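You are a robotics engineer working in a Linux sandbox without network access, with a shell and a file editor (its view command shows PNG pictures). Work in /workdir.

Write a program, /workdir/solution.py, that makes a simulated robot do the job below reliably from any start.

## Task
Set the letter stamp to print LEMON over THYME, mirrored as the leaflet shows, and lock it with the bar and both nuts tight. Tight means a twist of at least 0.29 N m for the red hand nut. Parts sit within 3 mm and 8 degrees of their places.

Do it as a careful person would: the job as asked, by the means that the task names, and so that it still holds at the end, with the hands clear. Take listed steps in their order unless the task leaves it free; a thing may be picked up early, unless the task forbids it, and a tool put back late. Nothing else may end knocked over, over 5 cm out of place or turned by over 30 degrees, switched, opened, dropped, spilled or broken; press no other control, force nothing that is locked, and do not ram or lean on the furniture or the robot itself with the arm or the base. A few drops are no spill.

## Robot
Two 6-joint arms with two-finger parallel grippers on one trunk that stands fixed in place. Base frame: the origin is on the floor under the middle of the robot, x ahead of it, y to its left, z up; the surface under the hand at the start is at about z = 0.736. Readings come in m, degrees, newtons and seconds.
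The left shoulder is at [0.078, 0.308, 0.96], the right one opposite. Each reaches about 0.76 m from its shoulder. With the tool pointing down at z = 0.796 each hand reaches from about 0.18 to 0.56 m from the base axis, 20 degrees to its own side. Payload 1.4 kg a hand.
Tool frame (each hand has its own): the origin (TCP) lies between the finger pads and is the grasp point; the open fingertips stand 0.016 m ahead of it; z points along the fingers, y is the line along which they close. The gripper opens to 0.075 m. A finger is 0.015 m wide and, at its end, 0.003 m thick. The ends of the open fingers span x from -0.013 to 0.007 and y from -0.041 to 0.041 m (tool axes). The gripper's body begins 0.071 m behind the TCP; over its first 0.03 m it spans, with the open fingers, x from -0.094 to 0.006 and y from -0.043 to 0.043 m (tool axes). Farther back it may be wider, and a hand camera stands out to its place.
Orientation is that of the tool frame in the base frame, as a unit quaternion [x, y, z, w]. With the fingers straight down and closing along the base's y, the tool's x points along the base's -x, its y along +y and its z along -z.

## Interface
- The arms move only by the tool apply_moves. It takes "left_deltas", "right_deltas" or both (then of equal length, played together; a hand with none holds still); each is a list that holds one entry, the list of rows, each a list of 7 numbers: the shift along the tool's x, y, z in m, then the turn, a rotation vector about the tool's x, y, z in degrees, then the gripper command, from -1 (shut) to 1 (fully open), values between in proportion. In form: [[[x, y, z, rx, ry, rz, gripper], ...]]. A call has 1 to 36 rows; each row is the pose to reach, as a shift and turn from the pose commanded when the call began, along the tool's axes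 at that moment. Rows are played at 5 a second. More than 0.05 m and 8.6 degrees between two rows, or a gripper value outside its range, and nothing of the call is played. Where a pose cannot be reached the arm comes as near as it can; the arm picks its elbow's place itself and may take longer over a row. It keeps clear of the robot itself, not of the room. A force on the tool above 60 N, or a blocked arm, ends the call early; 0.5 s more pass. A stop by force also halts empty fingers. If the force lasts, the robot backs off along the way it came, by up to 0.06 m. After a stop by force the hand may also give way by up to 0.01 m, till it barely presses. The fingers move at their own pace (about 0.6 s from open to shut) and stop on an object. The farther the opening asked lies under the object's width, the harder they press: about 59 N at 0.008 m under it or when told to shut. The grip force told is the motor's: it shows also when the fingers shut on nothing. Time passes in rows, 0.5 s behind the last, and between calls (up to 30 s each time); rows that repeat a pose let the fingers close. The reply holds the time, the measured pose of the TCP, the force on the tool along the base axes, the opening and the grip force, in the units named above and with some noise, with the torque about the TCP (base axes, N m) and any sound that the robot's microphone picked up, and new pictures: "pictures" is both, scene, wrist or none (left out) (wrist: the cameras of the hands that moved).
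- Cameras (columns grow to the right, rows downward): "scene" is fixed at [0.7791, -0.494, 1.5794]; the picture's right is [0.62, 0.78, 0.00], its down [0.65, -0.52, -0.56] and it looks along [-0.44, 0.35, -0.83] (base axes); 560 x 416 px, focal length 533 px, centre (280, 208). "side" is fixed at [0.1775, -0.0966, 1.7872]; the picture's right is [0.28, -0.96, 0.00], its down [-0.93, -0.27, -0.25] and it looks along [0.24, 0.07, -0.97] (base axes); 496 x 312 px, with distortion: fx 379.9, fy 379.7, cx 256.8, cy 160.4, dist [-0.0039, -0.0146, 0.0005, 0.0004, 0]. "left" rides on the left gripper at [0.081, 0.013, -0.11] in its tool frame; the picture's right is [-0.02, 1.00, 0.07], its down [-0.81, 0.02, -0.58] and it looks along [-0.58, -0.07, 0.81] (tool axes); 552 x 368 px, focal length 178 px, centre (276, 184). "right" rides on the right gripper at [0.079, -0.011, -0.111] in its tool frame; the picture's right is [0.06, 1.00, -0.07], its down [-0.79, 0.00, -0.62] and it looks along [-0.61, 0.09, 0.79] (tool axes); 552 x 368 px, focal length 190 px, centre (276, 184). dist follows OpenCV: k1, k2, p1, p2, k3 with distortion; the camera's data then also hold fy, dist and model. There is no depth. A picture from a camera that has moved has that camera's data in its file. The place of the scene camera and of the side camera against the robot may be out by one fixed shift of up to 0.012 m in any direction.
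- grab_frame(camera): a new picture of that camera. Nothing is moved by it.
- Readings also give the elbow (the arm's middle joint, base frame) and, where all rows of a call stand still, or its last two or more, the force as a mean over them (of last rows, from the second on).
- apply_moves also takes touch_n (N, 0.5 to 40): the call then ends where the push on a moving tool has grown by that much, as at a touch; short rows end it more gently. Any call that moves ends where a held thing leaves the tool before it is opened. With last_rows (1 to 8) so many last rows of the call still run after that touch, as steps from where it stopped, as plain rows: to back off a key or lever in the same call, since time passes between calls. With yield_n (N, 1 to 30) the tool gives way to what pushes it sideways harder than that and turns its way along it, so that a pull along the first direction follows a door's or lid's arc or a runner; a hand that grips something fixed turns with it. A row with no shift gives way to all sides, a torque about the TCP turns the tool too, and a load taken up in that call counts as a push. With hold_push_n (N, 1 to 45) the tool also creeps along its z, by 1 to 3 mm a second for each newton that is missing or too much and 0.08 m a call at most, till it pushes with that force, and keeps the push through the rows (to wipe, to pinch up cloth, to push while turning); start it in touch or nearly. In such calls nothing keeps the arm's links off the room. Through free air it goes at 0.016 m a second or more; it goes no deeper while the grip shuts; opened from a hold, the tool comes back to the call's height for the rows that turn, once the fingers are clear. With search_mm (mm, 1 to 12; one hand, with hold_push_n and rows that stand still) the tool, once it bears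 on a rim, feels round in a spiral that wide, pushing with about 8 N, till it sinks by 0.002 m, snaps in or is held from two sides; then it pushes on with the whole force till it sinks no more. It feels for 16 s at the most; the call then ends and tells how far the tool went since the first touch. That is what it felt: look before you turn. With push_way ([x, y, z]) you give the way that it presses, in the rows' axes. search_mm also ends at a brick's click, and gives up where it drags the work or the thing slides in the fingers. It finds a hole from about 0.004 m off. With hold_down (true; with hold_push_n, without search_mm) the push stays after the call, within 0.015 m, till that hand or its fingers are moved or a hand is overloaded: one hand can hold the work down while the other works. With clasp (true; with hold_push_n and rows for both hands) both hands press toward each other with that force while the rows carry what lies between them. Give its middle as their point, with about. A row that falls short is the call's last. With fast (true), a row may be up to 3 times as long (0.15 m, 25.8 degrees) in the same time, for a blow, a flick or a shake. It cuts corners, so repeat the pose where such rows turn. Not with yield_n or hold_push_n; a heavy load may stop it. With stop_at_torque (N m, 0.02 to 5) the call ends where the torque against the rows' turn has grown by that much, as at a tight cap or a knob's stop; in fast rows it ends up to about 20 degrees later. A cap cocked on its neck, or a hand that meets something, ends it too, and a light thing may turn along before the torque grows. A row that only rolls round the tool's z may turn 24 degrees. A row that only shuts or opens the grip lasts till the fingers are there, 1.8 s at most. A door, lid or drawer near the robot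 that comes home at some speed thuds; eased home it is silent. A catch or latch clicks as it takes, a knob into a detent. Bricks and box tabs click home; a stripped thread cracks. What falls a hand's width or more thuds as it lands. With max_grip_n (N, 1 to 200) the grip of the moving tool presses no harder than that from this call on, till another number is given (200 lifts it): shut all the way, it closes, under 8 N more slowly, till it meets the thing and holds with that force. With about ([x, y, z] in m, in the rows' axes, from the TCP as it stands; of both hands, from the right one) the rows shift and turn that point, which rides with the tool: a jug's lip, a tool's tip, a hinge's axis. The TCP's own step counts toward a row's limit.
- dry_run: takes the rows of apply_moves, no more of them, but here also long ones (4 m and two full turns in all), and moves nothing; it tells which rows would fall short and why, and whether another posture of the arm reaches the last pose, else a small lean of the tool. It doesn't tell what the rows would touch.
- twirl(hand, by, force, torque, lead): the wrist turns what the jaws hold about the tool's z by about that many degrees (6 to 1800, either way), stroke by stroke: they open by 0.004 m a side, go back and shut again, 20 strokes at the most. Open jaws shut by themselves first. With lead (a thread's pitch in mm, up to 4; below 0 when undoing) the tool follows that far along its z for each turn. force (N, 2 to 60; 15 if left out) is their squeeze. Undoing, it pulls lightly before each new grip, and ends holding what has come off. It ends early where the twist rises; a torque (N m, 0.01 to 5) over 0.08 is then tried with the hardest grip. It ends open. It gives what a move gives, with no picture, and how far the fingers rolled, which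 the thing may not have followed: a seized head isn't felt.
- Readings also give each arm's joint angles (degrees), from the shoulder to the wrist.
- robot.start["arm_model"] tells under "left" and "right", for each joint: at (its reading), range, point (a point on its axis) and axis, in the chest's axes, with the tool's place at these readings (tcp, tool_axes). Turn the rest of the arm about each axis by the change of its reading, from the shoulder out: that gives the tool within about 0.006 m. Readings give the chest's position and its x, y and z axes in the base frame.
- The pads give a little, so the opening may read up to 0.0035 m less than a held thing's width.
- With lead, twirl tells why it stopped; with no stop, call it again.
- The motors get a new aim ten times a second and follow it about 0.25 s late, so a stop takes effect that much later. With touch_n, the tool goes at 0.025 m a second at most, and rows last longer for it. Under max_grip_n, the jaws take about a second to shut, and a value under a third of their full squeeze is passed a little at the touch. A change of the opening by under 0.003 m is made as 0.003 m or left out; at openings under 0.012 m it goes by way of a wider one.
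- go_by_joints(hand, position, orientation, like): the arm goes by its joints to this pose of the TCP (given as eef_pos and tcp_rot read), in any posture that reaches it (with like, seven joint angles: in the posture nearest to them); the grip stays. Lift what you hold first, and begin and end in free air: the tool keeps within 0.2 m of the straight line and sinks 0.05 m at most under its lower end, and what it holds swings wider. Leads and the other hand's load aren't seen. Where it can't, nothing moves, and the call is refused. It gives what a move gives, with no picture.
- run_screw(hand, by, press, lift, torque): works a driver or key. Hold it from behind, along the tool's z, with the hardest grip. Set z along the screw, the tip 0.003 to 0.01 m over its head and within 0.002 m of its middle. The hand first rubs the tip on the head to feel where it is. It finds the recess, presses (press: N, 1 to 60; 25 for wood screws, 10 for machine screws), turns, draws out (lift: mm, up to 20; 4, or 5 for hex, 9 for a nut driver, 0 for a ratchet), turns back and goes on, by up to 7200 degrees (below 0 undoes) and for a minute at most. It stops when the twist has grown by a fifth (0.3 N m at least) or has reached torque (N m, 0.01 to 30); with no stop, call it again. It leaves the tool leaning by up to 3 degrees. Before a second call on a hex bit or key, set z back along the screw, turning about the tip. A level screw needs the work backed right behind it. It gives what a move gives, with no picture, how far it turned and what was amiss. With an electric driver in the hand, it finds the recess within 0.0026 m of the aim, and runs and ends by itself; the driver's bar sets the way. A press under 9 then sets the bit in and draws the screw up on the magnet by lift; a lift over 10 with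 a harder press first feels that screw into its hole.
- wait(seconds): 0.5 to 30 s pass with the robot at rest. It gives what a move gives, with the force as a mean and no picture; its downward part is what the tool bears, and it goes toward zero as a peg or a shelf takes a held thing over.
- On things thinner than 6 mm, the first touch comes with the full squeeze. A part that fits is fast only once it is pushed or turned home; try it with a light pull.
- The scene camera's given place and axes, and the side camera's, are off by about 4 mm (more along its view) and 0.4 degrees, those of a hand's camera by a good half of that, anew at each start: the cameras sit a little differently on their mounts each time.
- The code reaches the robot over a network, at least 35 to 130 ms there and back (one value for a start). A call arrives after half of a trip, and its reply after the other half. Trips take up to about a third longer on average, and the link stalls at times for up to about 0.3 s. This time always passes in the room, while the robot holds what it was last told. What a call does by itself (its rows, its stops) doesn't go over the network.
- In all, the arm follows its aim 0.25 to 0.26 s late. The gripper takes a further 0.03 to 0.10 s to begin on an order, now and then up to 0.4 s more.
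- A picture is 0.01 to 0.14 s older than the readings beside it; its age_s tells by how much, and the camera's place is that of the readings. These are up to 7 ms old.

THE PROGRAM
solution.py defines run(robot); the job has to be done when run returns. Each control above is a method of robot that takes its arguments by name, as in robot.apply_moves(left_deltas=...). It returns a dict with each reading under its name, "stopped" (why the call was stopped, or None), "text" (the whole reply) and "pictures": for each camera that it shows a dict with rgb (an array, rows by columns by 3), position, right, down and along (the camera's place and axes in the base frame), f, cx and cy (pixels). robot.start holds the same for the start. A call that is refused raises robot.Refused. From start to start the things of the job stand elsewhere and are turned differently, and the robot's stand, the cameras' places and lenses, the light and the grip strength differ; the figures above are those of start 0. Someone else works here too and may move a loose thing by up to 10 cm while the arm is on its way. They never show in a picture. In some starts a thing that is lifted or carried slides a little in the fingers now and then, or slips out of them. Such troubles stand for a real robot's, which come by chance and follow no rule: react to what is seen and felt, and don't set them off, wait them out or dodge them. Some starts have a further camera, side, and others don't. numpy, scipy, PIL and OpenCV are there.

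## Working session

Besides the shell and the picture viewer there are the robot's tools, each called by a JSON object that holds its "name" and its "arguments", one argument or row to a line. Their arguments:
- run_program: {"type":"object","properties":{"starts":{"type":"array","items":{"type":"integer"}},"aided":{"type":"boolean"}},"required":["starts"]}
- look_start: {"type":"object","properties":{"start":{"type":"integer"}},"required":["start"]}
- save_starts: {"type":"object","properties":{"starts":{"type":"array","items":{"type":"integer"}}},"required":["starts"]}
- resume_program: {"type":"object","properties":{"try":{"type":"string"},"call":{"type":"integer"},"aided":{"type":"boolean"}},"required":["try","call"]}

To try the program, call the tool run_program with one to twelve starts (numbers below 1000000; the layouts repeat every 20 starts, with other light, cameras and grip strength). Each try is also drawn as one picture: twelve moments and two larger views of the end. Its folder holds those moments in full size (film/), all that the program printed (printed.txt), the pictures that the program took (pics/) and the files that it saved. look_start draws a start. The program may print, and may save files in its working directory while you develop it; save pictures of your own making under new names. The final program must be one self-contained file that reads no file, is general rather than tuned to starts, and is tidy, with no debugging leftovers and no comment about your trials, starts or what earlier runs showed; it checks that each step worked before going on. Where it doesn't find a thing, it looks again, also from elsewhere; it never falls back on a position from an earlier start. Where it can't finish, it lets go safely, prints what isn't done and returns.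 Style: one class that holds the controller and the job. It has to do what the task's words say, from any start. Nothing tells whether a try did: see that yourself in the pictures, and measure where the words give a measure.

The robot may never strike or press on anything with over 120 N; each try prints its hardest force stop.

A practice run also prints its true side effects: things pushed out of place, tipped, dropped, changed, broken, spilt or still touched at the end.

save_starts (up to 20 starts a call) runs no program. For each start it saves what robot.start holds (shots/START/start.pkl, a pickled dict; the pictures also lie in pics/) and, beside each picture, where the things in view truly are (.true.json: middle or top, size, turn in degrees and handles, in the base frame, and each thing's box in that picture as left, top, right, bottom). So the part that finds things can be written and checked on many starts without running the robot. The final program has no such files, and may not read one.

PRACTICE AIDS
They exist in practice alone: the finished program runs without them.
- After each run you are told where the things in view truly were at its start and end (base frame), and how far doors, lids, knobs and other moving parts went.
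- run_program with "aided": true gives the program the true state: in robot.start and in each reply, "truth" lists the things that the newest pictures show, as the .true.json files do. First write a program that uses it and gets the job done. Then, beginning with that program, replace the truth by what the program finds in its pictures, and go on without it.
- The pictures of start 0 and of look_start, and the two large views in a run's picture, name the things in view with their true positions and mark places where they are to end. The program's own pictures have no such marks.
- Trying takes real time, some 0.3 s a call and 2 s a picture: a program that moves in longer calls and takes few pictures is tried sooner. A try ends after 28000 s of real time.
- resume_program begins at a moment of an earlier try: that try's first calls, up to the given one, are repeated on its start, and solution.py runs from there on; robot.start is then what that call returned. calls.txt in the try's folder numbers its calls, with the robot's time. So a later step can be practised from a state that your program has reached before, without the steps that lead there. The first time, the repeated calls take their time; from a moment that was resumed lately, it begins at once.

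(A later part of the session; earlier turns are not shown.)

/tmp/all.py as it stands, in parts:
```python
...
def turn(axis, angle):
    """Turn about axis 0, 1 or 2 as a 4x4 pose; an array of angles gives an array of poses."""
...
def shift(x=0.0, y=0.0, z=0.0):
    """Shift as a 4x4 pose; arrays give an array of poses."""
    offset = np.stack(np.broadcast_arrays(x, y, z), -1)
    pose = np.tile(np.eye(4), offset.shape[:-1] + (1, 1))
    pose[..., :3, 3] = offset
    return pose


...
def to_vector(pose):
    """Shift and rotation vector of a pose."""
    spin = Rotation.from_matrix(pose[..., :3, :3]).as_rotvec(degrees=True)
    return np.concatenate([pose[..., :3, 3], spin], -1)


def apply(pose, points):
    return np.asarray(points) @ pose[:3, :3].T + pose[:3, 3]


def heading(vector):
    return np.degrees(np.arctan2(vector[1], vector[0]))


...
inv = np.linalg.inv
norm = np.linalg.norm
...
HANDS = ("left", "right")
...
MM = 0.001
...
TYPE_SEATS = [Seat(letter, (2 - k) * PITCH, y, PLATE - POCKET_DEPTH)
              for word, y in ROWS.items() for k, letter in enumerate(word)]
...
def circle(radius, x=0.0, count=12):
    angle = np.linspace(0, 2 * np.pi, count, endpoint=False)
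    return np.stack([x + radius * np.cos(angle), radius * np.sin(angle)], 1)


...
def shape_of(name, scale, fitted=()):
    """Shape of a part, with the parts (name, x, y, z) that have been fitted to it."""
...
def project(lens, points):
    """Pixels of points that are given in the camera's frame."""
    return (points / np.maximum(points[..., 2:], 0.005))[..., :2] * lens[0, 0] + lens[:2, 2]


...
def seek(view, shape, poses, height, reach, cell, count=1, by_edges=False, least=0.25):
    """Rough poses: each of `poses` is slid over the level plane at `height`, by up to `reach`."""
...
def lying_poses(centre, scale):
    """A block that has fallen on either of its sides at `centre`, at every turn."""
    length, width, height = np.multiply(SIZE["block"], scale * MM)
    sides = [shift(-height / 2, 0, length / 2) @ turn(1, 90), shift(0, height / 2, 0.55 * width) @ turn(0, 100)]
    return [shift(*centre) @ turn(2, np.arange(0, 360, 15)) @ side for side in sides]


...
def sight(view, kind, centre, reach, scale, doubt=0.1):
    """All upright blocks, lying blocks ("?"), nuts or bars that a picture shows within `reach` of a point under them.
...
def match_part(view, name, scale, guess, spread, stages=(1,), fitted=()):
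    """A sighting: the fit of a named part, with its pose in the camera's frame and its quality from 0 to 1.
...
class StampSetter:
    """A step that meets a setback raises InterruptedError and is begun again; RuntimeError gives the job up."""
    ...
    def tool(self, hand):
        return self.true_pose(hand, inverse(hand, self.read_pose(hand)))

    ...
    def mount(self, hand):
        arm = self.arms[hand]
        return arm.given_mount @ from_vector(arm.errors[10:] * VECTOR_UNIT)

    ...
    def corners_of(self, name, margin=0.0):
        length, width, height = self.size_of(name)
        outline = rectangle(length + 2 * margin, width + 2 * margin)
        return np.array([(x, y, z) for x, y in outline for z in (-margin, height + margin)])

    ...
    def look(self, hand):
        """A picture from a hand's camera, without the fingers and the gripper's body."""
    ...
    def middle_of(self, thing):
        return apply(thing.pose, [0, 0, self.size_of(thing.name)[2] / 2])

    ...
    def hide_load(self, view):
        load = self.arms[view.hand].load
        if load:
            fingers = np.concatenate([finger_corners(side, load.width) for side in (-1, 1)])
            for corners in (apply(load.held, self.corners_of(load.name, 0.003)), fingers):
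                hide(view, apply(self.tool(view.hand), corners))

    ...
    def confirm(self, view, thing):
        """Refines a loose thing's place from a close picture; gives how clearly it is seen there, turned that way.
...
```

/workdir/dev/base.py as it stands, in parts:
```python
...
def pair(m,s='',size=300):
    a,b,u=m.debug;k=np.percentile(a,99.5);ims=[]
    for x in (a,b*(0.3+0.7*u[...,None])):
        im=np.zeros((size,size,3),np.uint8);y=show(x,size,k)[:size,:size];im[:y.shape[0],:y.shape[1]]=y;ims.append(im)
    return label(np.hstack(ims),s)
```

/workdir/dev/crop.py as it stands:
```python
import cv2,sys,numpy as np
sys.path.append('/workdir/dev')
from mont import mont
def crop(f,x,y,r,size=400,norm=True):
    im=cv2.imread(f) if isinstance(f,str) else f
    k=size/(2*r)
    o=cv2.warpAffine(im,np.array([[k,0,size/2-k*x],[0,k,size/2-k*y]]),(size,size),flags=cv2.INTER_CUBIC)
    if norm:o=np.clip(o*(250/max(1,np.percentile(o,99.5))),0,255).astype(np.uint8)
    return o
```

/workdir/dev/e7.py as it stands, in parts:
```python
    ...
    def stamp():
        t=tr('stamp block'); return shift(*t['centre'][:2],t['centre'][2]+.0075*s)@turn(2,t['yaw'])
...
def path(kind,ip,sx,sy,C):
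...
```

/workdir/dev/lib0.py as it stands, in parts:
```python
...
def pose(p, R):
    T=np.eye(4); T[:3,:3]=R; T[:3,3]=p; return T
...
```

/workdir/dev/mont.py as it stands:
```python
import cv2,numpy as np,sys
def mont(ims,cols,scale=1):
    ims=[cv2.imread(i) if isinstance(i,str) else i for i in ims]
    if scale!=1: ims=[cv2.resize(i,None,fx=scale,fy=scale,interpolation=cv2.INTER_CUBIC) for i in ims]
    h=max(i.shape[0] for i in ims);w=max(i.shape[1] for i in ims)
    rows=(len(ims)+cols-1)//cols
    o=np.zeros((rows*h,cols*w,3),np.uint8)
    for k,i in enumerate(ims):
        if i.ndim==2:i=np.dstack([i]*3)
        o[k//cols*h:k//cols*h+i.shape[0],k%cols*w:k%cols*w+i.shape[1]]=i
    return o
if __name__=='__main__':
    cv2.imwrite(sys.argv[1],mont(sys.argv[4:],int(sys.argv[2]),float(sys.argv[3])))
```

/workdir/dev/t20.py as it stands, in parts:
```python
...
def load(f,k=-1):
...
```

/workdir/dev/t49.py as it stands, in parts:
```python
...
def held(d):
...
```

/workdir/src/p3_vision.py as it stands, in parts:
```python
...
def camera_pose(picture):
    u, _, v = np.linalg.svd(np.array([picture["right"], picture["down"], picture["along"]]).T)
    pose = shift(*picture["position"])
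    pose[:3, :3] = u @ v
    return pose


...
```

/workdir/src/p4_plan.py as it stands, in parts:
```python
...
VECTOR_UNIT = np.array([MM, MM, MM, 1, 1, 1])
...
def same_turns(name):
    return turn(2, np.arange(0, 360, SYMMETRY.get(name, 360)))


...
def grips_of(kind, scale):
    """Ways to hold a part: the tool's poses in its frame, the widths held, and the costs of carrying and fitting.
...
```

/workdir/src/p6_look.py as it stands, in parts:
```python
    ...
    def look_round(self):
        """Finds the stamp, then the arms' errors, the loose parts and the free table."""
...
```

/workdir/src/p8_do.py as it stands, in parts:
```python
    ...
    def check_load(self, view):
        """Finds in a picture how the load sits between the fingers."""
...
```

View /workdir/dev/a510.png

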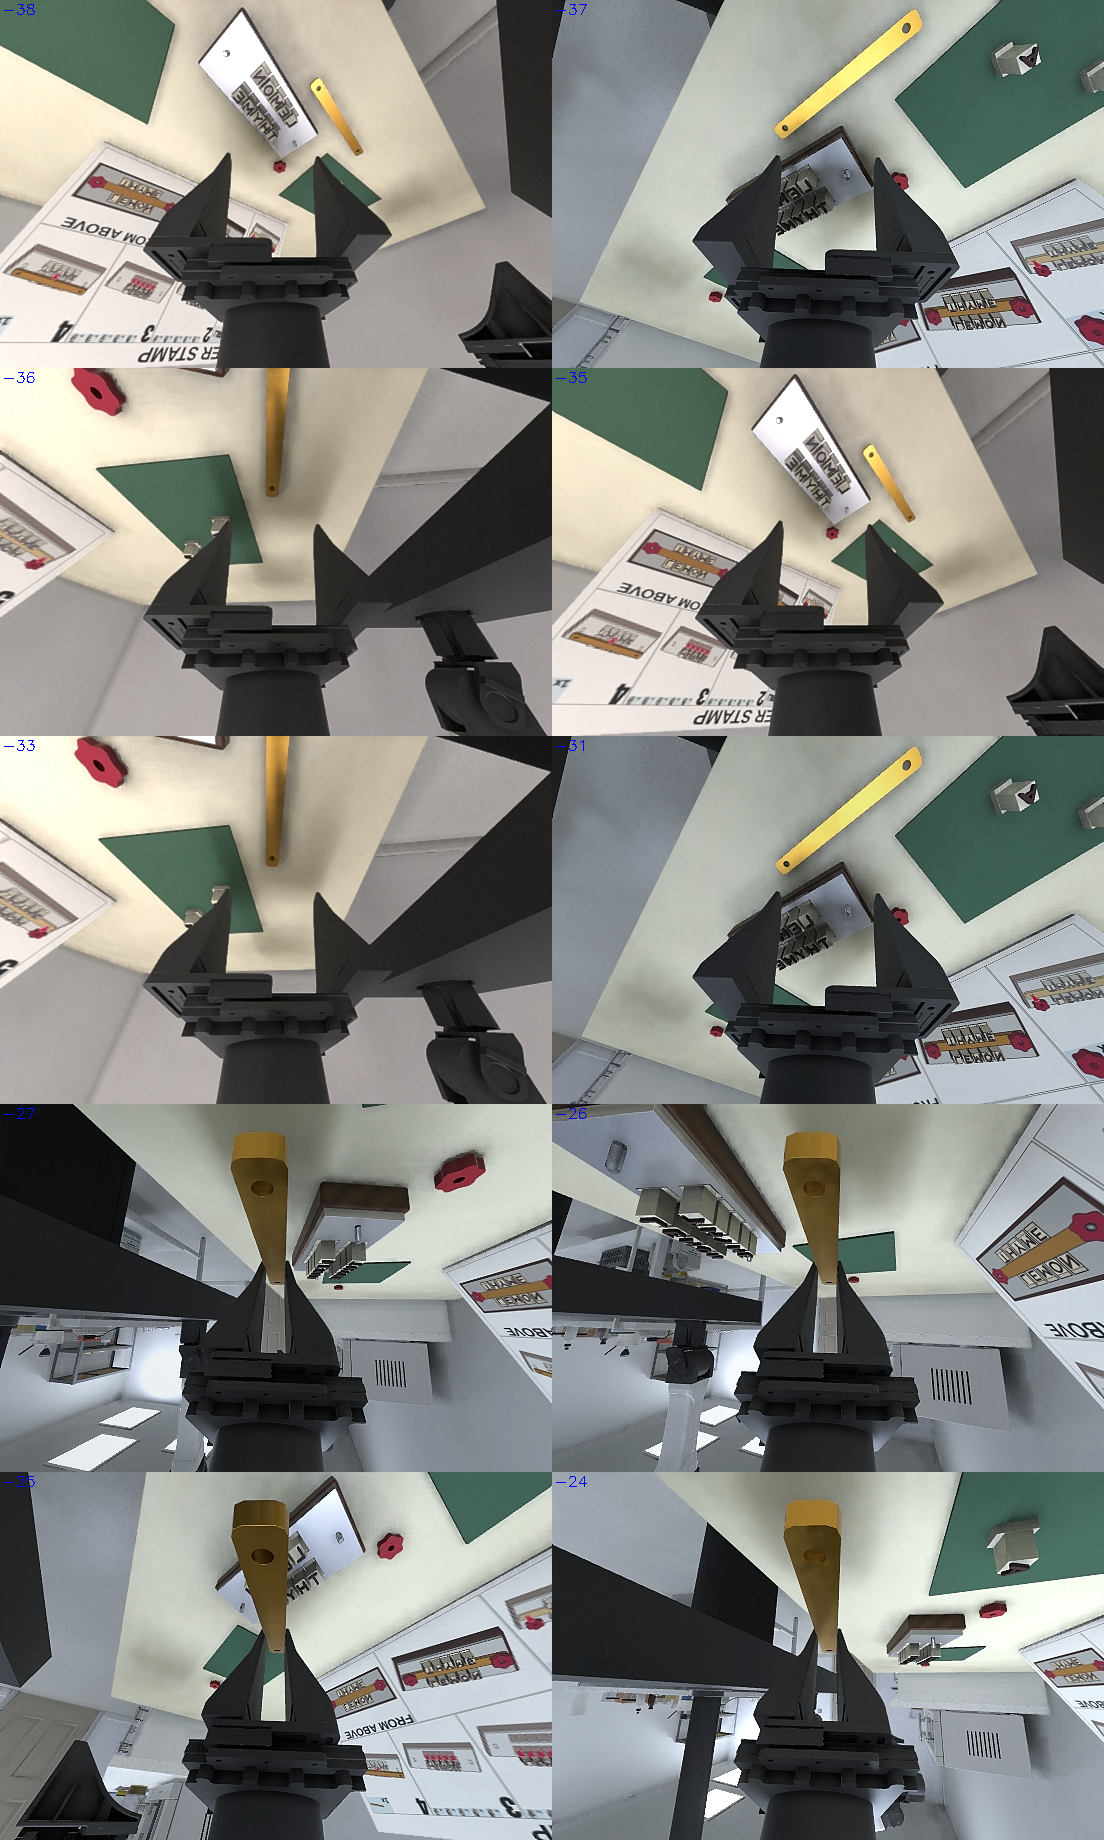

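```bash
cd /workdir; cd runs/057_start511/pics; python /workdir/dev/mont.py /workdir/dev/a.png 3 0.9 316_left.png 324_left.png 329_left.png 335_right.png 337_right.png 341_left.png 343_left.png 346_right.png 348_right.png 351_left.png 354_left.png 357_right.png
```

```text
(no output)
```

View /workdir/dev/a.png

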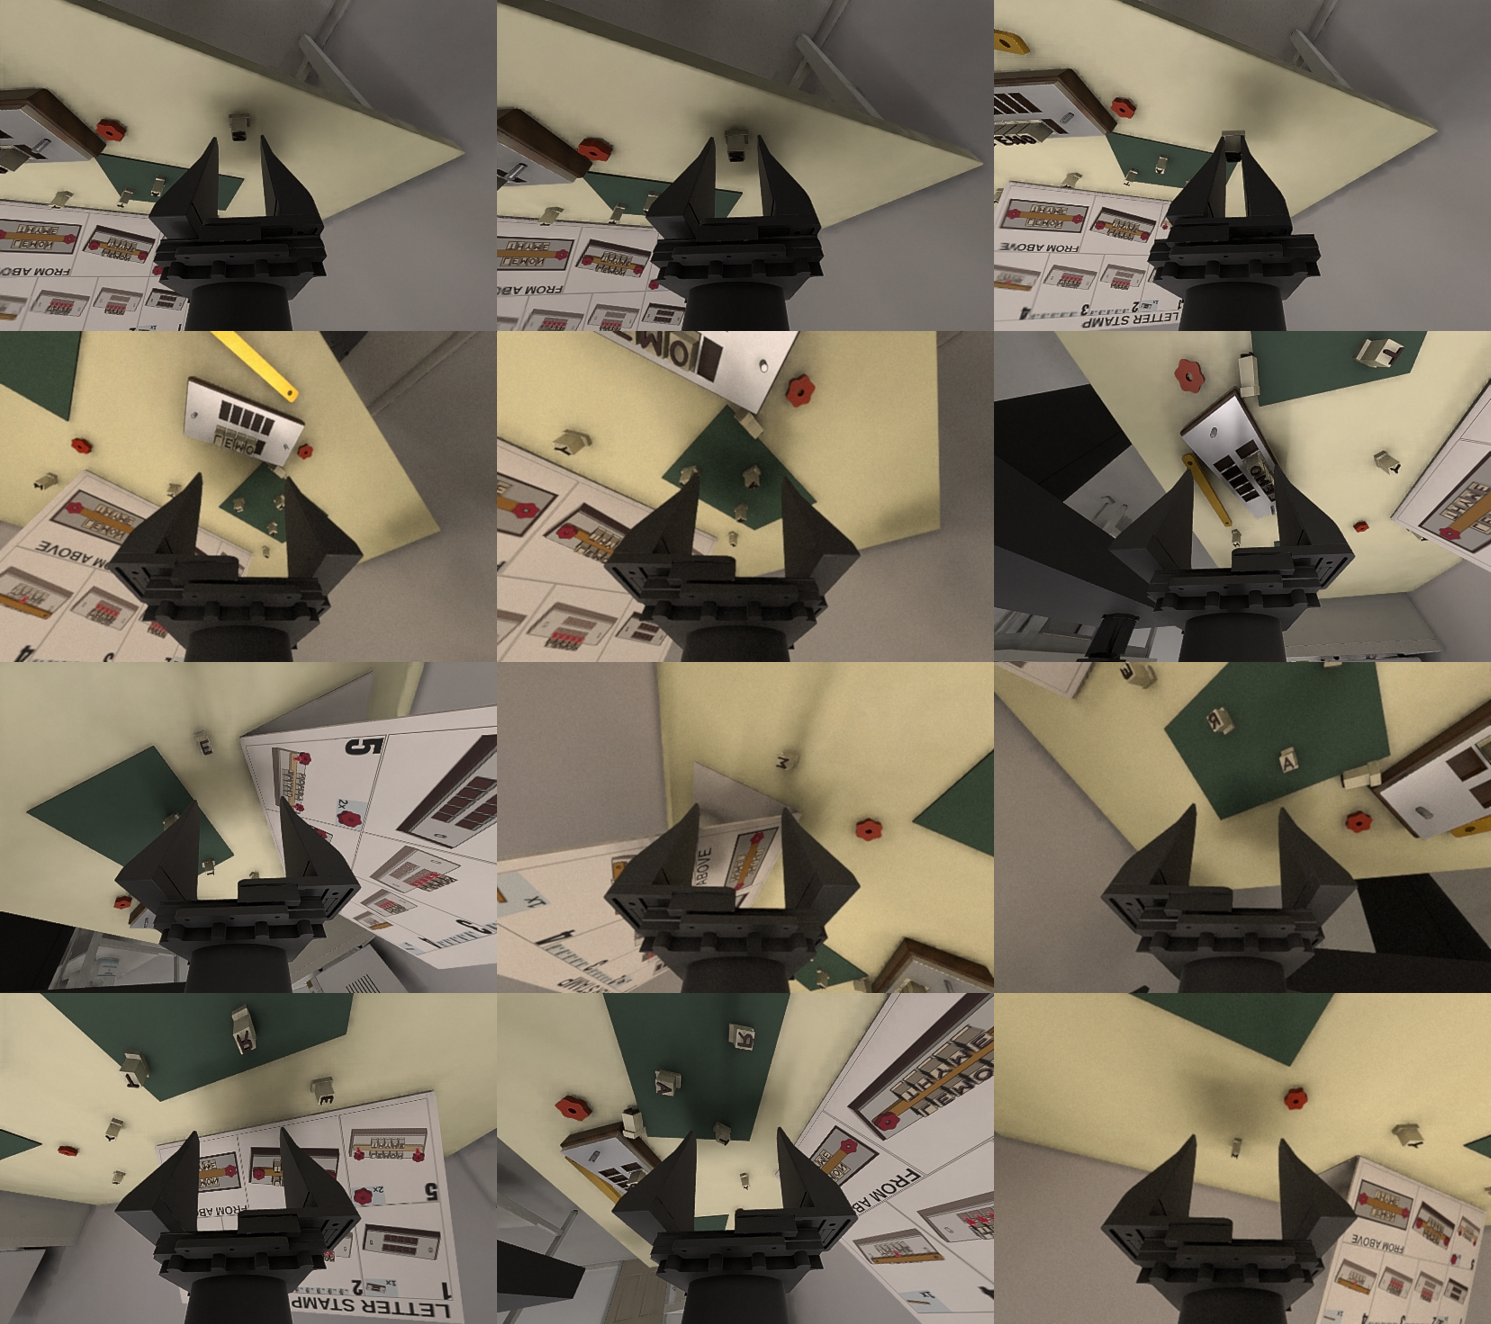

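```bash
cd /workdir; cat runs/057_start511/pics/000_left.json; echo; cat runs/057_start511/pics/341_left.json; echo; sed -n 20,60p dev/base.py; ls dev/*.py | xargs -n1 basename | tr '\n' ' '
```

```text
{"position": [0.1909, 0.0633, 1.0756], "right": [0.0499, 0.9987, 0.0124], "down": [0.7357, -0.0452, 0.6757], "along": [0.6753, -0.0246, -0.7371], "f": 172.4, "cx": 276.0, "cy": 184.0, "age_s": 0.044}
{"position": [0.3974, 0.036, 0.9421], "right": [0.98, -0.1917, 0.0529], "down": [-0.1742, -0.6996, 0.693], "along": [-0.0958, -0.6884, -0.7189], "f": 172.4, "cx": 276.0, "cy": 184.0, "age_s": 0.051}
    class Refused(Exception): pass
    def __init__(s,d,stop=None):
        s.d=d if '/' in d else '/workdir/runs/'+d;s.log=pickle.load(open(s.d+'/log.pkl','rb'))[:stop];s.k=0;s.np=-1;s.N=sorted({int(os.path.basename(f).split('_')[0]) for f in glob.glob(s.d+'/pics/*.png')});s.start=s.next('start',{})
    def next(s,n,kw):
        if s.k>=len(s.log): raise End('log ended')
        m,k,o=s.log[s.k]
        if m!=n or set(k)!=set(kw) or k.get('camera')!=kw.get('camera'): raise End(f'diverged at {s.k}: {m} {list(k)} vs {n} {list(kw)}')
        s.k+=1;o=dict(o)
        if o['pictures']:
            s.np+=1;o['pictures']={c:dict(p,rgb=cv2.imread(f'{s.d}/pics/{s.N[s.np]:03d}_{c}.png')[...,::-1]) for c,p in o['pictures'].items()}
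        return o
    def __getattr__(s,n): return lambda **kw:s.next(n,kw)
QUIET=False
def note(*a):
    if not QUIET: print(*[np.round(x,2).tolist() if isinstance(x,(float,np.ndarray,np.floating)) else x for x in a])
def versus(*a): return ''
def keep(*a): pass
def snap(*a): pass
def restore(*a): return False
def seated(*a): return ''
def states(d):
    F=open(f'/workdir/runs/{d}/states.pkl','rb');S=[]
    try:
        while 1:S.append(pickle.load(F))
    except EOFError: return S
def at(d,call):
    """controller with the last state kept before that call, whose next robot call is number `call`"""
    J=StampSetter.__new__(StampSetter);vars(J).update([s for c,s in states(d) if c<call][-1]);R=J.robot=Replay(d)
    R.k=call;R.np=sum(bool(l[2]['pictures']) for l in R.log[:call])-1;J.reply=[l[2] for l in R.log[:call] if l[0]!='grab_frame'][-1];return J
def pic(d,p):
    """controller, view and truth at picture number p"""
    L=pickle.load(open(f'/workdir/runs/{d}/log.pkl','rb'));k=[k for k,l in enumerate(L) if l[2]['pictures']][p];J=at(d,k)
    return J,J.look(L[k][1]['camera']),L[k][2].get('truth')
def truepose(t): return shift(*t['centre'][:2],t['foot_top_z'][0])@turn(2,t['yaw'])
def pair(m,s='',size=300):
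    a,b,u=m.debug;k=np.percentile(a,99.5);ims=[]
    for x in (a,b*(0.3+0.7*u[...,None])):
        im=np.zeros((size,size,3),np.uint8);y=show(x,size,k)[:size,:size];im[:y.shape[0],:y.shape[1]]=y;ims.append(im)
    return label(np.hstack(ims),s)
base.py bench.py crop.py drift.py e1.py e2.py e3.py e4.py e5.py e6.py e7.py e8.py ed.py final.py fr.py g1.py ins.py k1.py lay.py lg.py lib0.py map.py mkbench.py mock.py mont.py pv.py rec.py rel.py rs.py same.py sl.py slips.py sn.py t1.py t10.py t11.py t12.py t13.py t14.py t15.py t16.py t17.py t18.py t19.py t2.py t20.py t21.py t22.py t23.py t24.py t25.py t26.py t27.py t28.py t29.py t3.py t30.py t31.py t32.py t33.py t34.py t35.py t36.py t37.py t38.py t39.py t4.py t40.py t41.py t42.py t43.py t44.py t45.py t46.py t47.py t48.py t49.py t5.py t50.py t51.py t52.py t53.py t54.py t55.py t56.py t57.py t58.py t59.py t6.py t60.py t61.py t62.py t63.py t64.py t65.py t66.py t67.py t68.py t69.py t7.py t70.py t71.py t72.py t73.py t74.py t75.py t76.py t77.py t78.py t79.py t8.py t80.py t81.py t82.py t9.py tilts.py tr.py truth.py v0.py v1.py v2.py v3.py x_ins.py x_nut.py x_press.py x_survey.py 
```

{"name": "save_starts", "arguments": {
  "starts": [510,511]
}}

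```text
shots/510: start.pkl, pics/000_scene.true.json, pics/000_right.true.json, pics/000_left.true.json, pics/000_side.true.json
shots/511: start.pkl, pics/000_scene.true.json, pics/000_right.true.json, pics/000_left.true.json, pics/000_side.true.json
```

```bash
cd /workdir; cat > dev/off.py <<'E'
# offline state from the pictures of a run with the final build
exec(open('/workdir/dev/base.py').read())
import json
def picture(d,name):
    p=json.load(open(f'/workdir/runs/{d}/pics/{name}.json'));p['rgb']=cv2.imread(f'/workdir/runs/{d}/pics/{name}.png')[...,::-1];return p
def names(d): return sorted([os.path.basename(f)[:-4] for f in glob.glob(f'/workdir/runs/{d}/pics/*.png')],key=lambda n:int(n.split('_')[0]))
class Fake:
    class Refused(Exception): pass
    def __init__(s,d):
        s.d=d;s.start=pickle.load(open(f'/workdir/shots/{d.split("start")[1]}/start.pkl','rb'));s.name=None
    def grab_frame(s,camera): return {'pictures':{camera:picture(s.d,s.name) if s.name else s.start['pictures'][camera]}}
def see(J,name,opening=0.075):
    h=name.split('_')[1];T=camera_pose(picture(J.robot.d,name))@inv(J.arms[h].given_mount)
    J.reply=dict(J.reply,**{h+'_eef_pos':T[:3,3],h+'_tcp_rot':Rotation.from_matrix(T[:3,:3]).as_quat(),h+'_opening':opening});J.robot.name=name
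    v=J.look(h);J.robot.name=None;v.name=name;return v
def boot(d):
    J=StampSetter(Fake(d));f=f'/tmp/off_{d}.pkl'
    if os.path.exists(f): vars(J).update(pickle.load(open(f,'rb')));return J
    N=[n for n in names(d) if 10<int(n.split('_')[0])<90 and n.split('_')[1] in HANDS][:28]
    J.park=lambda h:None;J.survey=lambda *a:[see(J,n) for n in N];J.look_round();del J.park,J.survey
    pickle.dump({k:v for k,v in vars(J).items() if k not in('robot','reply')},open(f,'wb'));return J
E
cat > dev/u1.py <<'E'
exec(open('/workdir/dev/off.py').read())
J=boot(sys.argv[1]);print(J.table,J.scale,J.stamp.pose[:3,3])
E
python dev/u1.py 057_start510 | cut -c1-400 & python dev/u1.py 057_start511 | cut -c1-400; wait; grep -n "note(\|#dev" src/p6_look.py src/p3_vision.py | cut -c1-220
```

```text
spot 3.73
calib 17 745.84 96.42
calib 110 743.07 97.05
calib 105 743.21 97.01
front edge -0.07 0.21 42.439998626708984 2.799999952316284
things stamp:4.16 Y:2.49 bar:2.35 nut:2.16 L:2.04 O:1.94 nut:1.83 H:1.53 A:1.21 E:1.21 M:1.16 E:0.99 N:0.69 R:0.63 T:0.60 M:0.58 L:0.03 E:0.03 ?:0.00 ?:0.00 ?:0.00 ?:0.00 ?:0.00 ?:0.00 ?:0.00 ?:0.00 ?:0.00 ?:0.00 ?:0.00 ?:0.00 ?:0.00 ?:0.00 ?:0.00 ?:0.00 ?:0.00 ?:0.00 ?:0.00 ?:0.00 ?:0.00 ?:0.00 ?:0.00 ?:0.00 ?:0.00 ?:0.00 ?:0.00 ?:0.00 ?:0.00 ?:0.00 ?:0.00 49
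errors [0.65, 1.65, -2.73, 3.3, -1.05, 1.59, 0.08, -1.48, -0.24, 0.38, 1.25, -3.49, -3.19, 0.21, -0.07, 0.07] [-0.01, -1.19, 2.0, -2.3, -1.35, 1.57, 1.67, -1.16, -1.02, 0.35, 2.13, -1.18, 1.75, -0.04, 0.01, 0.06]
0.7432110257573139 0.9700659316345007 [ 0.46 -0.11  0.74]
spot 3.44
calib 18 748.46 93.75
calib 91 746.85 94.26
calib 90 746.85 94.24
front edge 0.04 0.26 48.599998474121094 4.019999980926514
things stamp:3.33 bar:2.48 A:2.09 T:1.60 nut:1.51 Y:1.48 H:1.46 nut:1.33 L:1.28 M:1.08 N:0.77 R:0.72 O:0.71 E:0.62 E:0.52 M:0.21 ?:0.00 ?:0.00 ?:0.00 ?:0.00 ?:0.00 ?:0.00 ?:0.00 ?:0.00 ?:0.00 ?:0.00 ?:0.00 ?:0.00 ?:0.00 ?:0.00 ?:0.00 ?:0.00 ?:0.00 ?:0.00 ?:0.00 ?:0.00 36
errors [0.91, 1.76, -2.77, 3.29, 0.21, 3.26, -0.16, -1.32, -0.07, 0.49, 0.92, -2.48, -0.41, -0.03, -0.03, 0.12] [0.84, -1.09, 1.7, -2.26, 1.2, 1.74, 1.01, -1.6, -1.26, 0.31, 0.92, 3.14, 2.67, -0.22, -0.06, -0.02]
0.746851892972397 0.9423506051879678 [ 0.46 -0.18  0.75]
src/p6_look.py:19:        note("spot", max(support, default=0))
src/p6_look.py:85:        note("calib", len(sightings), self.table * 1000, self.scale * 100)
src/p6_look.py:160:        note("front edge", slope, front, max(edges)[0], np.median([e[0] for e in edges]))
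src/p6_look.py:185:        self.views = views  #dev
src/p6_look.py:199:        note("things", *[f"{t.name}:{t.trust:.2f}{versus(self, t)}" for t in self.things if t.trust or "FALSE" not in versus(self, t)], len(self.things))
src/p6_look.py:200:        note("errors", *[self.arms[h].errors for h in HANDS])
src/p6_look.py:221:        note("  stamp", [f.quality for f in found], best.seen, to_vector(inv(guess) @ best.pose) / VECTOR_UNIT)
src/p6_look.py:260:        note("  confirm", thing.name, [m.quality for m in matches], best.score, best.detail, best.seen, to_vector(inv(pose) @ best.pose) / VECTOR_UNIT)
src/p6_look.py:261:        snap(best, "confirm")  #dev
src/p6_look.py:295:            note("  near", thing.name, reach, [(f.name, f.quality) for f in found])
src/p6_look.py:308:                note("  at", versus(self, thing))
src/p3_vision.py:155:    compare.debug = (light, model, used)  #dev
src/p3_vision.py:191:            result.debug = compare.debug  #dev
src/p3_vision.py:399:        note("  red", np.sort(np.log(light[..., 0] / light[..., 1]).ravel())[::4], clear.mean())
```

```bash
cd /workdir; cat > dev/u2.py <<'E'
exec(open('/workdir/dev/off.py').read())
d='057_start511';J=boot(d);N=np.array([0.417,0.023,J.table]);ims=[]
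for n in names(d):
    k=int(n.split('_')[0])
    if not 335<=k<=600: continue
    v=see(J,n);p=apply(inv(v.pose),N+[0,0,0.008]);u=project(v.lens,p)
    if p[2]<0.03 or not(15<u[0]<537 and 15<u[1]<353) or not v.clear[int(u[1]),int(u[0])] or norm(p)>0.3: continue
    res=[]
    for side,poses in enumerate(lying_poses(N,J.scale)):
        for lk,pose in seek(v,shape_of('?',J.scale),poses,N[2]+13.6*J.scale*MM,0.012,0.0012,1,by_edges=True,least=0.1):
            m=match_part(v,'?',J.scale,pose,(6,6,0.2,0.1,0.1,10));res.append((lk,side,m))
    lk,side,m=max(res,key=lambda r:r[2].quality*r[2].outline)
    print(n,f'{norm(p):.2f}',*[f'| s{s} like {l:.2f} score {m.score:.2f} q {m.quality:.2f} out {m.outline:.2f} tint {m.tint} at {((J.middle_of(m)-N)*1000).round()} ax {heading(m.pose[:,2]):.0f}' for l,s,m in res])
    if hasattr(m,'debug'): ims.append(pair(m,n,180))
cv2.imwrite('/workdir/dev/a.png',mont(ims[:16],4))
E
python dev/u2.py
```

```text
337_right 0.19 | s0 like 0.50 score 0.54 q 0.49 out 0.50 tint [ 0.25 -0.64] at [-1. -2.  6.] ax -72 | s1 like 0.58 score 0.35 q 0.31 out 0.42 tint [ 0.25 -0.65] at [-2.  1. 10.] ax 95
341_left 0.19 | s0 like 0.63 score 0.29 q 0.26 out 0.48 tint [ 0.14 -0.34] at [-2.  1.  6.] ax 91 | s1 like 0.70 score 0.75 q 0.67 out 0.75 tint [ 0.15 -0.33] at [-4.  1. 10.] ax 80
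348_right 0.21 | s0 like 0.50 score 0.63 q 0.57 out 0.62 tint [ 0.24 -0.59] at [-5. -3.  6.] ax 78 | s1 like 0.43 score 0.74 q 0.66 out 0.38 tint [ 0.24 -0.59] at [-6. -2. 10.] ax 81
354_left 0.24 | s0 like 0.46 score 0.31 q 0.28 out 0.38 tint [ 0.15 -0.36] at [-4.  4.  6.] ax -101 | s1 like 0.54 score 0.32 q 0.29 out 0.34 tint [ 0.16 -0.35] at [-4.  5. 10.] ax 71
362_left 0.26 | s0 like 0.56 score 0.67 q 0.60 out 0.67 tint [ 0.16 -0.4 ] at [-3.  3.  6.] ax 78 | s1 like 0.60 score 0.66 q 0.59 out 0.68 tint [ 0.16 -0.41] at [-1.  2. 10.] ax 88
366_left 0.29 | s0 like 0.53 score 0.15 q 0.14 out 0.37 tint [ 0.16 -0.37] at [-8. -7.  6.] ax -105 | s1 like 0.59 score 0.38 q 0.34 out 0.39 tint [ 0.14 -0.37] at [ 1. 11. 10.] ax -108
379_left 0.26 | s0 like 0.58 score 0.35 q 0.31 out 0.53 tint [ 0.12 -0.33] at [-3.  4.  6.] ax -105 | s1 like 0.63 score 0.30 q 0.27 out 0.53 tint [ 0.15 -0.34] at [-5.  7. 10.] ax -108
384_right 0.20 | s0 like 0.42 score 0.64 q 0.57 out 0.50 tint [ 0.26 -0.65] at [-3. -2.  6.] ax -77 | s1 like 0.64 score 0.54 q 0.49 out 0.49 tint [ 0.26 -0.65] at [-2.  0. 10.] ax 88
404_right 0.28 | s0 like 0.63 score 0.52 q 0.47 out 0.60 tint [ 0.26 -0.64] at [-10.  -3.   7.] ax 75 | s1 like 0.62 score 0.59 q 0.54 out 0.62 tint [ 0.26 -0.66] at [-6. -4. 10.] ax 86
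418_left 0.30 | s0 like 0.58 score 0.09 q 0.08 out 0.21 tint [ 0.11 -0.31] at [-4. -9.  6.] ax -109 | s1 like 0.60 score 0.58 q 0.53 out 0.49 tint [ 0.15 -0.31] at [-5.  8. 10.] ax -89
420_left 0.25 | s0 like 0.63 score 0.00 q 0.00 out 0.52 tint [ 0.13 -0.39] at [ 1. -1.  6.] ax -90 | s1 like 0.67 score 0.29 q 0.26 out 0.55 tint [ 0.14 -0.38] at [-2.  1. 10.] ax 93
422_left 0.23 | s0 like 0.50 score 0.27 q 0.25 out 0.43 tint [ 0.12 -0.32] at [2. 0. 6.] ax -90 | s1 like 0.58 score 0.17 q 0.15 out 0.45 tint [ 0.13 -0.33] at [-0.  2. 10.] ax -80
443_left 0.24 | s0 like 0.47 score 0.41 q 0.36 out 0.35 tint [ 0.15 -0.37] at [-3.  3.  6.] ax 95 | s1 like 0.55 score 0.55 q 0.49 out 0.44 tint [ 0.15 -0.37] at [-4.  4. 10.] ax 78
452_right 0.29 | s0 like 0.45 score 0.67 q 0.60 out 0.29 tint [-0.04 -0.52] at [  5. -15.   6.] ax 123 | s1 like 0.56 score 0.61 q 0.55 out 0.39 tint [ 0.23 -0.54] at [-1.  2. 10.] ax 91
476_right 0.24 | s0 like 0.49 score 0.62 q 0.56 out 0.77 tint [ 0.26 -0.7 ] at [-5. -0.  6.] ax 73 | s1 like 0.36 score 0.69 q 0.62 out 0.64 tint [ 0.26 -0.7 ] at [-4. -1. 10.] ax 88
480_right 0.21 | s0 like 0.49 score 0.62 q 0.56 out 0.65 tint [ 0.24 -0.59] at [-5. -2.  6.] ax 78 | s1 like 0.49 score 0.68 q 0.61 out 0.50 tint [ 0.24 -0.58] at [-6. -2. 10.] ax 79
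487_left 0.27 | s0 like 0.48 score 0.26 q 0.23 out 0.28 tint [ 0.15 -0.38] at [-9. -6.  6.] ax -102 | s1 like 0.49 score 0.61 q 0.55 out 0.48 tint [ 0.15 -0.37] at [-2.  6. 10.] ax 77
489_left 0.25 | s0 like 0.57 score 0.63 q 0.57 out 0.65 tint [ 0.15 -0.4 ] at [-3.  3.  6.] ax 78 | s1 like 0.63 score 0.68 q 0.61 out 0.75 tint [ 0.15 -0.41] at [-0.  3. 10.] ax 86
491_left 0.25 | s0 like 0.56 score 0.63 q 0.57 out 0.63 tint [ 0.15 -0.4 ] at [-3.  4.  6.] ax 77 | s1 like 0.62 score 0.69 q 0.63 out 0.77 tint [ 0.16 -0.41] at [-0.  3. 10.] ax 86
506_left 0.29 | s0 like 0.57 score 0.36 q 0.32 out 0.41 tint [ 0.1  -0.33] at [ -6. -12.   6.] ax -107 | s1 like 0.69 score 0.48 q 0.43 out 0.61 tint [ 0.15 -0.33] at [-5.  7. 10.] ax -100
522_left 0.30 | s0 like 0.52 score 0.48 q 0.43 out 0.52 tint [ 0.15 -0.4 ] at [-4.  5.  6.] ax 77 | s1 like 0.65 score 0.57 q 0.52 out 0.68 tint [ 0.15 -0.41] at [ 0.  6. 10.] ax 79
543_left 0.29 | s0 like 0.39 score 0.13 q 0.12 out 0.35 tint [ 0.11 -0.31] at [4. 1. 6.] ax -74 | s1 like 0.43 score 0.07 q 0.06 out 0.42 tint [ 0.09 -0.34] at [ 1.  2. 10.] ax -36
547_left 0.30 | s0 like 0.36 score 0.25 q 0.23 out 0.34 tint [ 0.11 -0.31] at [-3. -4.  6.] ax -71 | s1 like 0.54 score 0.41 q 0.36 out 0.44 tint [ 0.1  -0.41] at [-4. -1. 10.] ax 110
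549_left 0.30 | s0 like 0.44 score 0.34 q 0.30 out 0.29 tint [ 0.12 -0.28] at [-5. -1.  6.] ax -70 | s1 like 0.58 score 0.51 q 0.46 out 0.40 tint [ 0.15 -0.35] at [-5. -0. 10.] ax 89
551_left 0.23 | s0 like 0.25 score 0.06 q 0.06 out 0.41 tint [ 0.14 -0.37] at [-1.  3.  6.] ax 73 | s1 like 0.33 score 0.43 q 0.39 out 0.58 tint [ 0.15 -0.38] at [-0.  2. 10.] ax 88
561_left 0.29 | s0 like 0.57 score 0.31 q 0.28 out 0.48 tint [ 0.12 -0.33] at [ 2. -2.  6.] ax -94 | s1 like 0.62 score 0.55 q 0.50 out 0.45 tint [ 0.14 -0.32] at [ -0. -12.  10.] ax -97
564_left 0.24 | s0 like 0.66 score 0.40 q 0.36 out 0.53 tint [ 0.14 -0.33] at [-2. -2.  6.] ax -94 | s1 like 0.76 score 0.77 q 0.70 out 0.61 tint [ 0.14 -0.32] at [-3. -0. 10.] ax 81
```

View /workdir/dev/a.png

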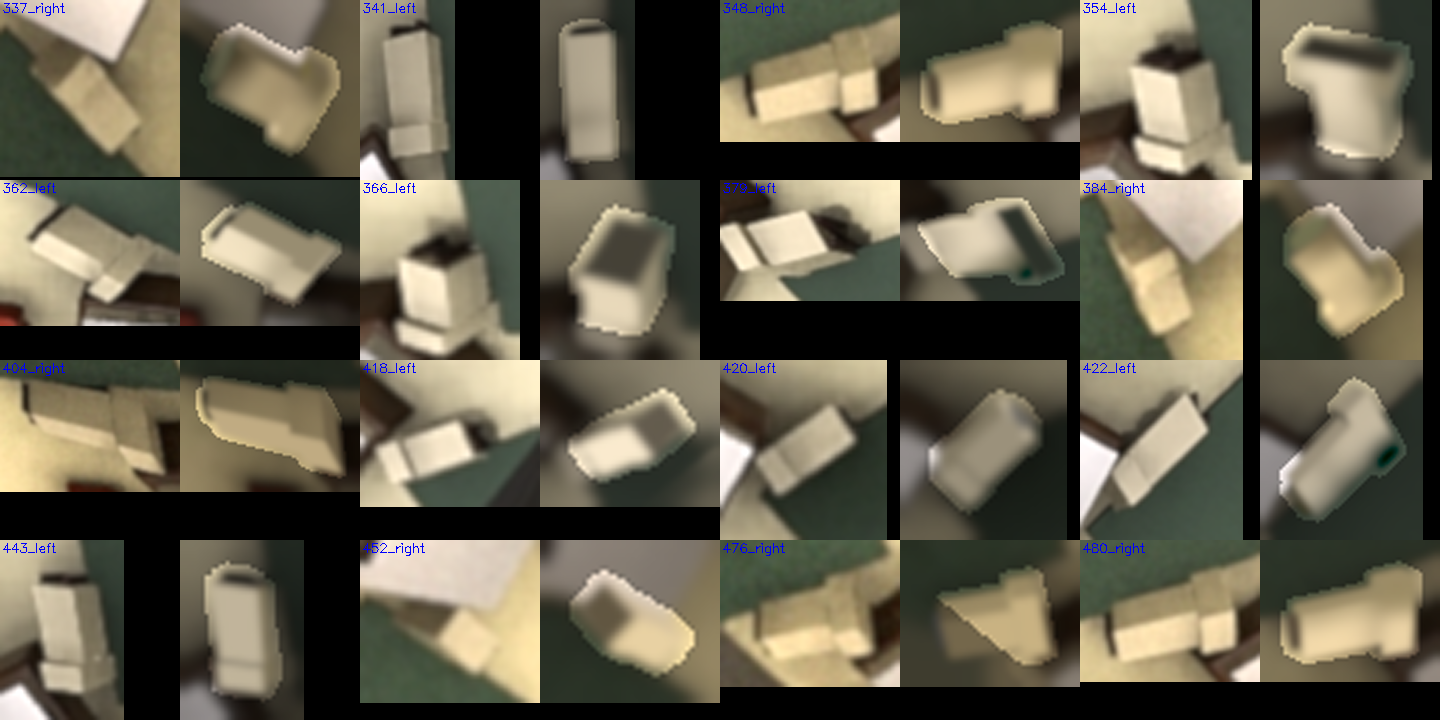

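```bash
cd /workdir; grep -c DROPPED runs/04[5-9]*/notes.txt runs/05*/notes.txt | grep -v ":0" | tr '\n' ' '; echo; grep -h DROPPED runs/04[5-9]*/notes.txt runs/05*/notes.txt | tr '\n' ' '; echo; grep -c "place was not free" runs/04[5-9]*/notes.txt runs/05*/notes.txt | grep -v ":0" | tr '\n' ' '; cat > dev/u3.py <<'E'
exec(open('/workdir/dev/off.py').read())
d='057_start511';J=boot(d);N=np.array([0.417,0.023,J.table])
for n in ('337_right','341_left'):
    v=see(J,n)
    for c in ([0.40,0.0,J.table],[0.40,0.05,J.table],[0.42,0.03,J.table+0.004]):
      for reach in (0.02,0.14):
        print(n,c,reach,[(np.round((J.middle_of(s)-N)*1000).tolist(),round(float(s.quality),2)) for s in sight(v,'?',np.array(c),reach,J.scale)])
    for poses in lying_poses(N,J.scale):
        print([(round(float(l),2),np.round((apply(p,[0,0,0.016])-N)[:2]*1000).tolist()) for l,p in seek(v,shape_of('?',J.scale),poses,N[2]+0.013,0.14,0.0012,14,by_edges=True)])
E
python dev/u3.py; cat > dev/u4.py <<'E'
exec(open('/workdir/dev/off.py').read())
d='057_start510';J=boot(d);J.fitted=tuple(TYPE_SEATS);J.stamp.pose=shift(0.377,-0.051,J.table)@turn(2,79)
J.things=[t for t in J.things if t.name in('stamp','bar','nut','A','R')]
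bar=[t for t in J.things if t.name=='bar'][0];G=grips_of('bar',J.scale)
v=see(J,'709_left',0.032);J.confirm(v,bar);T=J.tool('left')
best=min(((norm(to_vector(inv(bar.pose@t@g)@T)/VECTOR_UNIT),k,i) for k,g in enumerate(G.poses) for i,t in enumerate(same_turns('bar'))));print(best)
bar.pose=bar.pose@same_turns('bar')[best[2]];bar.held=inv(T)@bar.pose;bar.held[1,3]=0;bar.width=G.widths[0];J.arms['left'].load=bar;print(to_vector(bar.held)/VECTOR_UNIT)
ims=[]
for n in ('713_left','715_left','720_left','727_left'):
    v=see(J,n,0.0155);J.check_load(v);J.hide_load(v)
    im=cv2.imread(f'/workdir/runs/{d}/pics/{n}.png');im=cv2.resize(im,None,fx=2,fy=2);m=cv2.resize(v.clear,None,fx=2,fy=2,interpolation=0)
    cv2.drawContours(im,cv2.findContours(m,cv2.RETR_LIST,cv2.CHAIN_APPROX_NONE)[0],-1,(0,0,255),1)
    for p in project(v.lens,apply(inv(J.mount('left'))@bar.held,J.corners_of('bar'))): cv2.circle(im,(int(2*p[0]+1),int(2*p[1]+1)),2,(255,0,0),-1)
    ims.append(im[:400,380:720])
cv2.imwrite('/workdir/dev/a.png',mont(ims,4))
E
python dev/u4.py
```

```text
runs/045_start115/notes.txt:1 runs/046_start301/notes.txt:1 runs/046_start317/notes.txt:1 runs/047_start317/notes.txt:1 runs/047_start337/notes.txt:1 runs/049_start368/notes.txt:1 
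[82 p39 146s] DROPPED bar [580 p158 920s] DROPPED stamp [177 p64 347s] DROPPED stamp [176 p64 356s] DROPPED stamp [846 p229 1431s] DROPPED stamp [327 p95 524s] DROPPED N 
runs/045_start115/notes.txt:2 runs/046_start306/notes.txt:1 runs/048_start350/notes.txt:1 runs/049_start367/notes.txt:3 337_right [0.4, 0.0, np.float64(0.746851892972397)] 0.02 []
337_right [0.4, 0.0, np.float64(0.746851892972397)] 0.14 [([-10.0, -60.0, 6.0], 0.58), ([-11.0, -60.0, 10.0], 0.54)]
337_right [0.4, 0.05, np.float64(0.746851892972397)] 0.02 []
337_right [0.4, 0.05, np.float64(0.746851892972397)] 0.14 []
337_right [0.42, 0.03, np.float64(0.750851892972397)] 0.02 []
337_right [0.42, 0.03, np.float64(0.750851892972397)] 0.14 []
[(0.6, [-10.0, -59.0]), (0.51, [51.0, 55.0]), (0.49, [114.0, 101.0]), (0.49, [-1.0, -3.0]), (0.46, [-56.0, 11.0]), (0.45, [1.0, 7.0]), (0.44, [-3.0, -76.0]), (0.43, [38.0, 61.0]), (0.43, [129.0, 105.0]), (0.41, [138.0, 134.0]), (0.4, [120.0, 113.0]), (0.39, [2.0, -15.0]), (0.38, [16.0, -12.0]), (0.38, [-19.0, -38.0])]
[(0.59, [0.0, 1.0]), (0.55, [-11.0, -60.0]), (0.52, [44.0, 53.0]), (0.5, [139.0, 131.0]), (0.47, [-53.0, 12.0]), (0.46, [38.0, 59.0]), (0.46, [118.0, 109.0]), (0.46, [1.0, -13.0]), (0.45, [125.0, 133.0]), (0.45, [-1.0, -82.0]), (0.44, [21.0, -23.0]), (0.44, [97.0, 107.0]), (0.43, [114.0, 98.0]), (0.43, [127.0, 73.0])]
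341_left [0.4, 0.0, np.float64(0.746851892972397)] 0.02 []
341_left [0.4, 0.0, np.float64(0.746851892972397)] 0.14 []
341_left [0.4, 0.05, np.float64(0.746851892972397)] 0.02 []
341_left [0.4, 0.05, np.float64(0.746851892972397)] 0.14 []
341_left [0.42, 0.03, np.float64(0.750851892972397)] 0.02 []
341_left [0.42, 0.03, np.float64(0.750851892972397)] 0.14 []
[(0.63, [-2.0, 0.0]), (0.61, [-15.0, -69.0]), (0.6, [-56.0, -83.0]), (0.56, [-62.0, -69.0]), (0.56, [-44.0, -48.0]), (0.55, [-28.0, -23.0]), (0.54, [-45.0, -115.0]), (0.53, [-50.0, -99.0]), (0.51, [-10.0, -82.0]), (0.49, [-46.0, -79.0]), (0.47, [-30.0, -60.0]), (0.47, [117.0, -10.0]), (0.47, [-40.0, -129.0]), (0.47, [19.0, -36.0])]
[(0.69, [-4.0, 0.0]), (0.65, [-15.0, -68.0]), (0.65, [-57.0, -82.0]), (0.65, [-43.0, -114.0]), (0.65, [-92.0, -114.0]), (0.64, [-91.0, -132.0]), (0.61, [-50.0, -100.0]), (0.61, [-31.0, -20.0]), (0.59, [14.0, -84.0]), (0.58, [-31.0, -129.0]), (0.57, [-80.0, -83.0]), (0.57, [-39.0, -132.0]), (0.57, [-95.0, -73.0]), (0.53, [-11.0, -115.0])]
  confirm bar [np.float64(0.6947216404683952), np.float64(0.6949758755675003)] 0.77 0.0 0.99 [3.01, -0.18, -4.37, -0.3, 0.03, -0.69]
(np.float64(15.212042172081496), 49, 1)
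[  24.99    0.     10.43    0.   -139.8    -2.  ]
  load 0.92 [0.06, -0.36, -0.11, -0.18, 0.05, -0.7] 0.0 0.96
  load 0.92 [0.09, 0.35, -0.24, -0.0, 0.04, -0.3] 0.0 0.96
  load 0.95 [0.04, 0.15, -0.11, 0.02, 0.05, -0.07] 0.0 0.96
  load 0.95 [0.11, 0.23, -0.13, -0.0, 0.09, -0.03] 0.0 0.96
```

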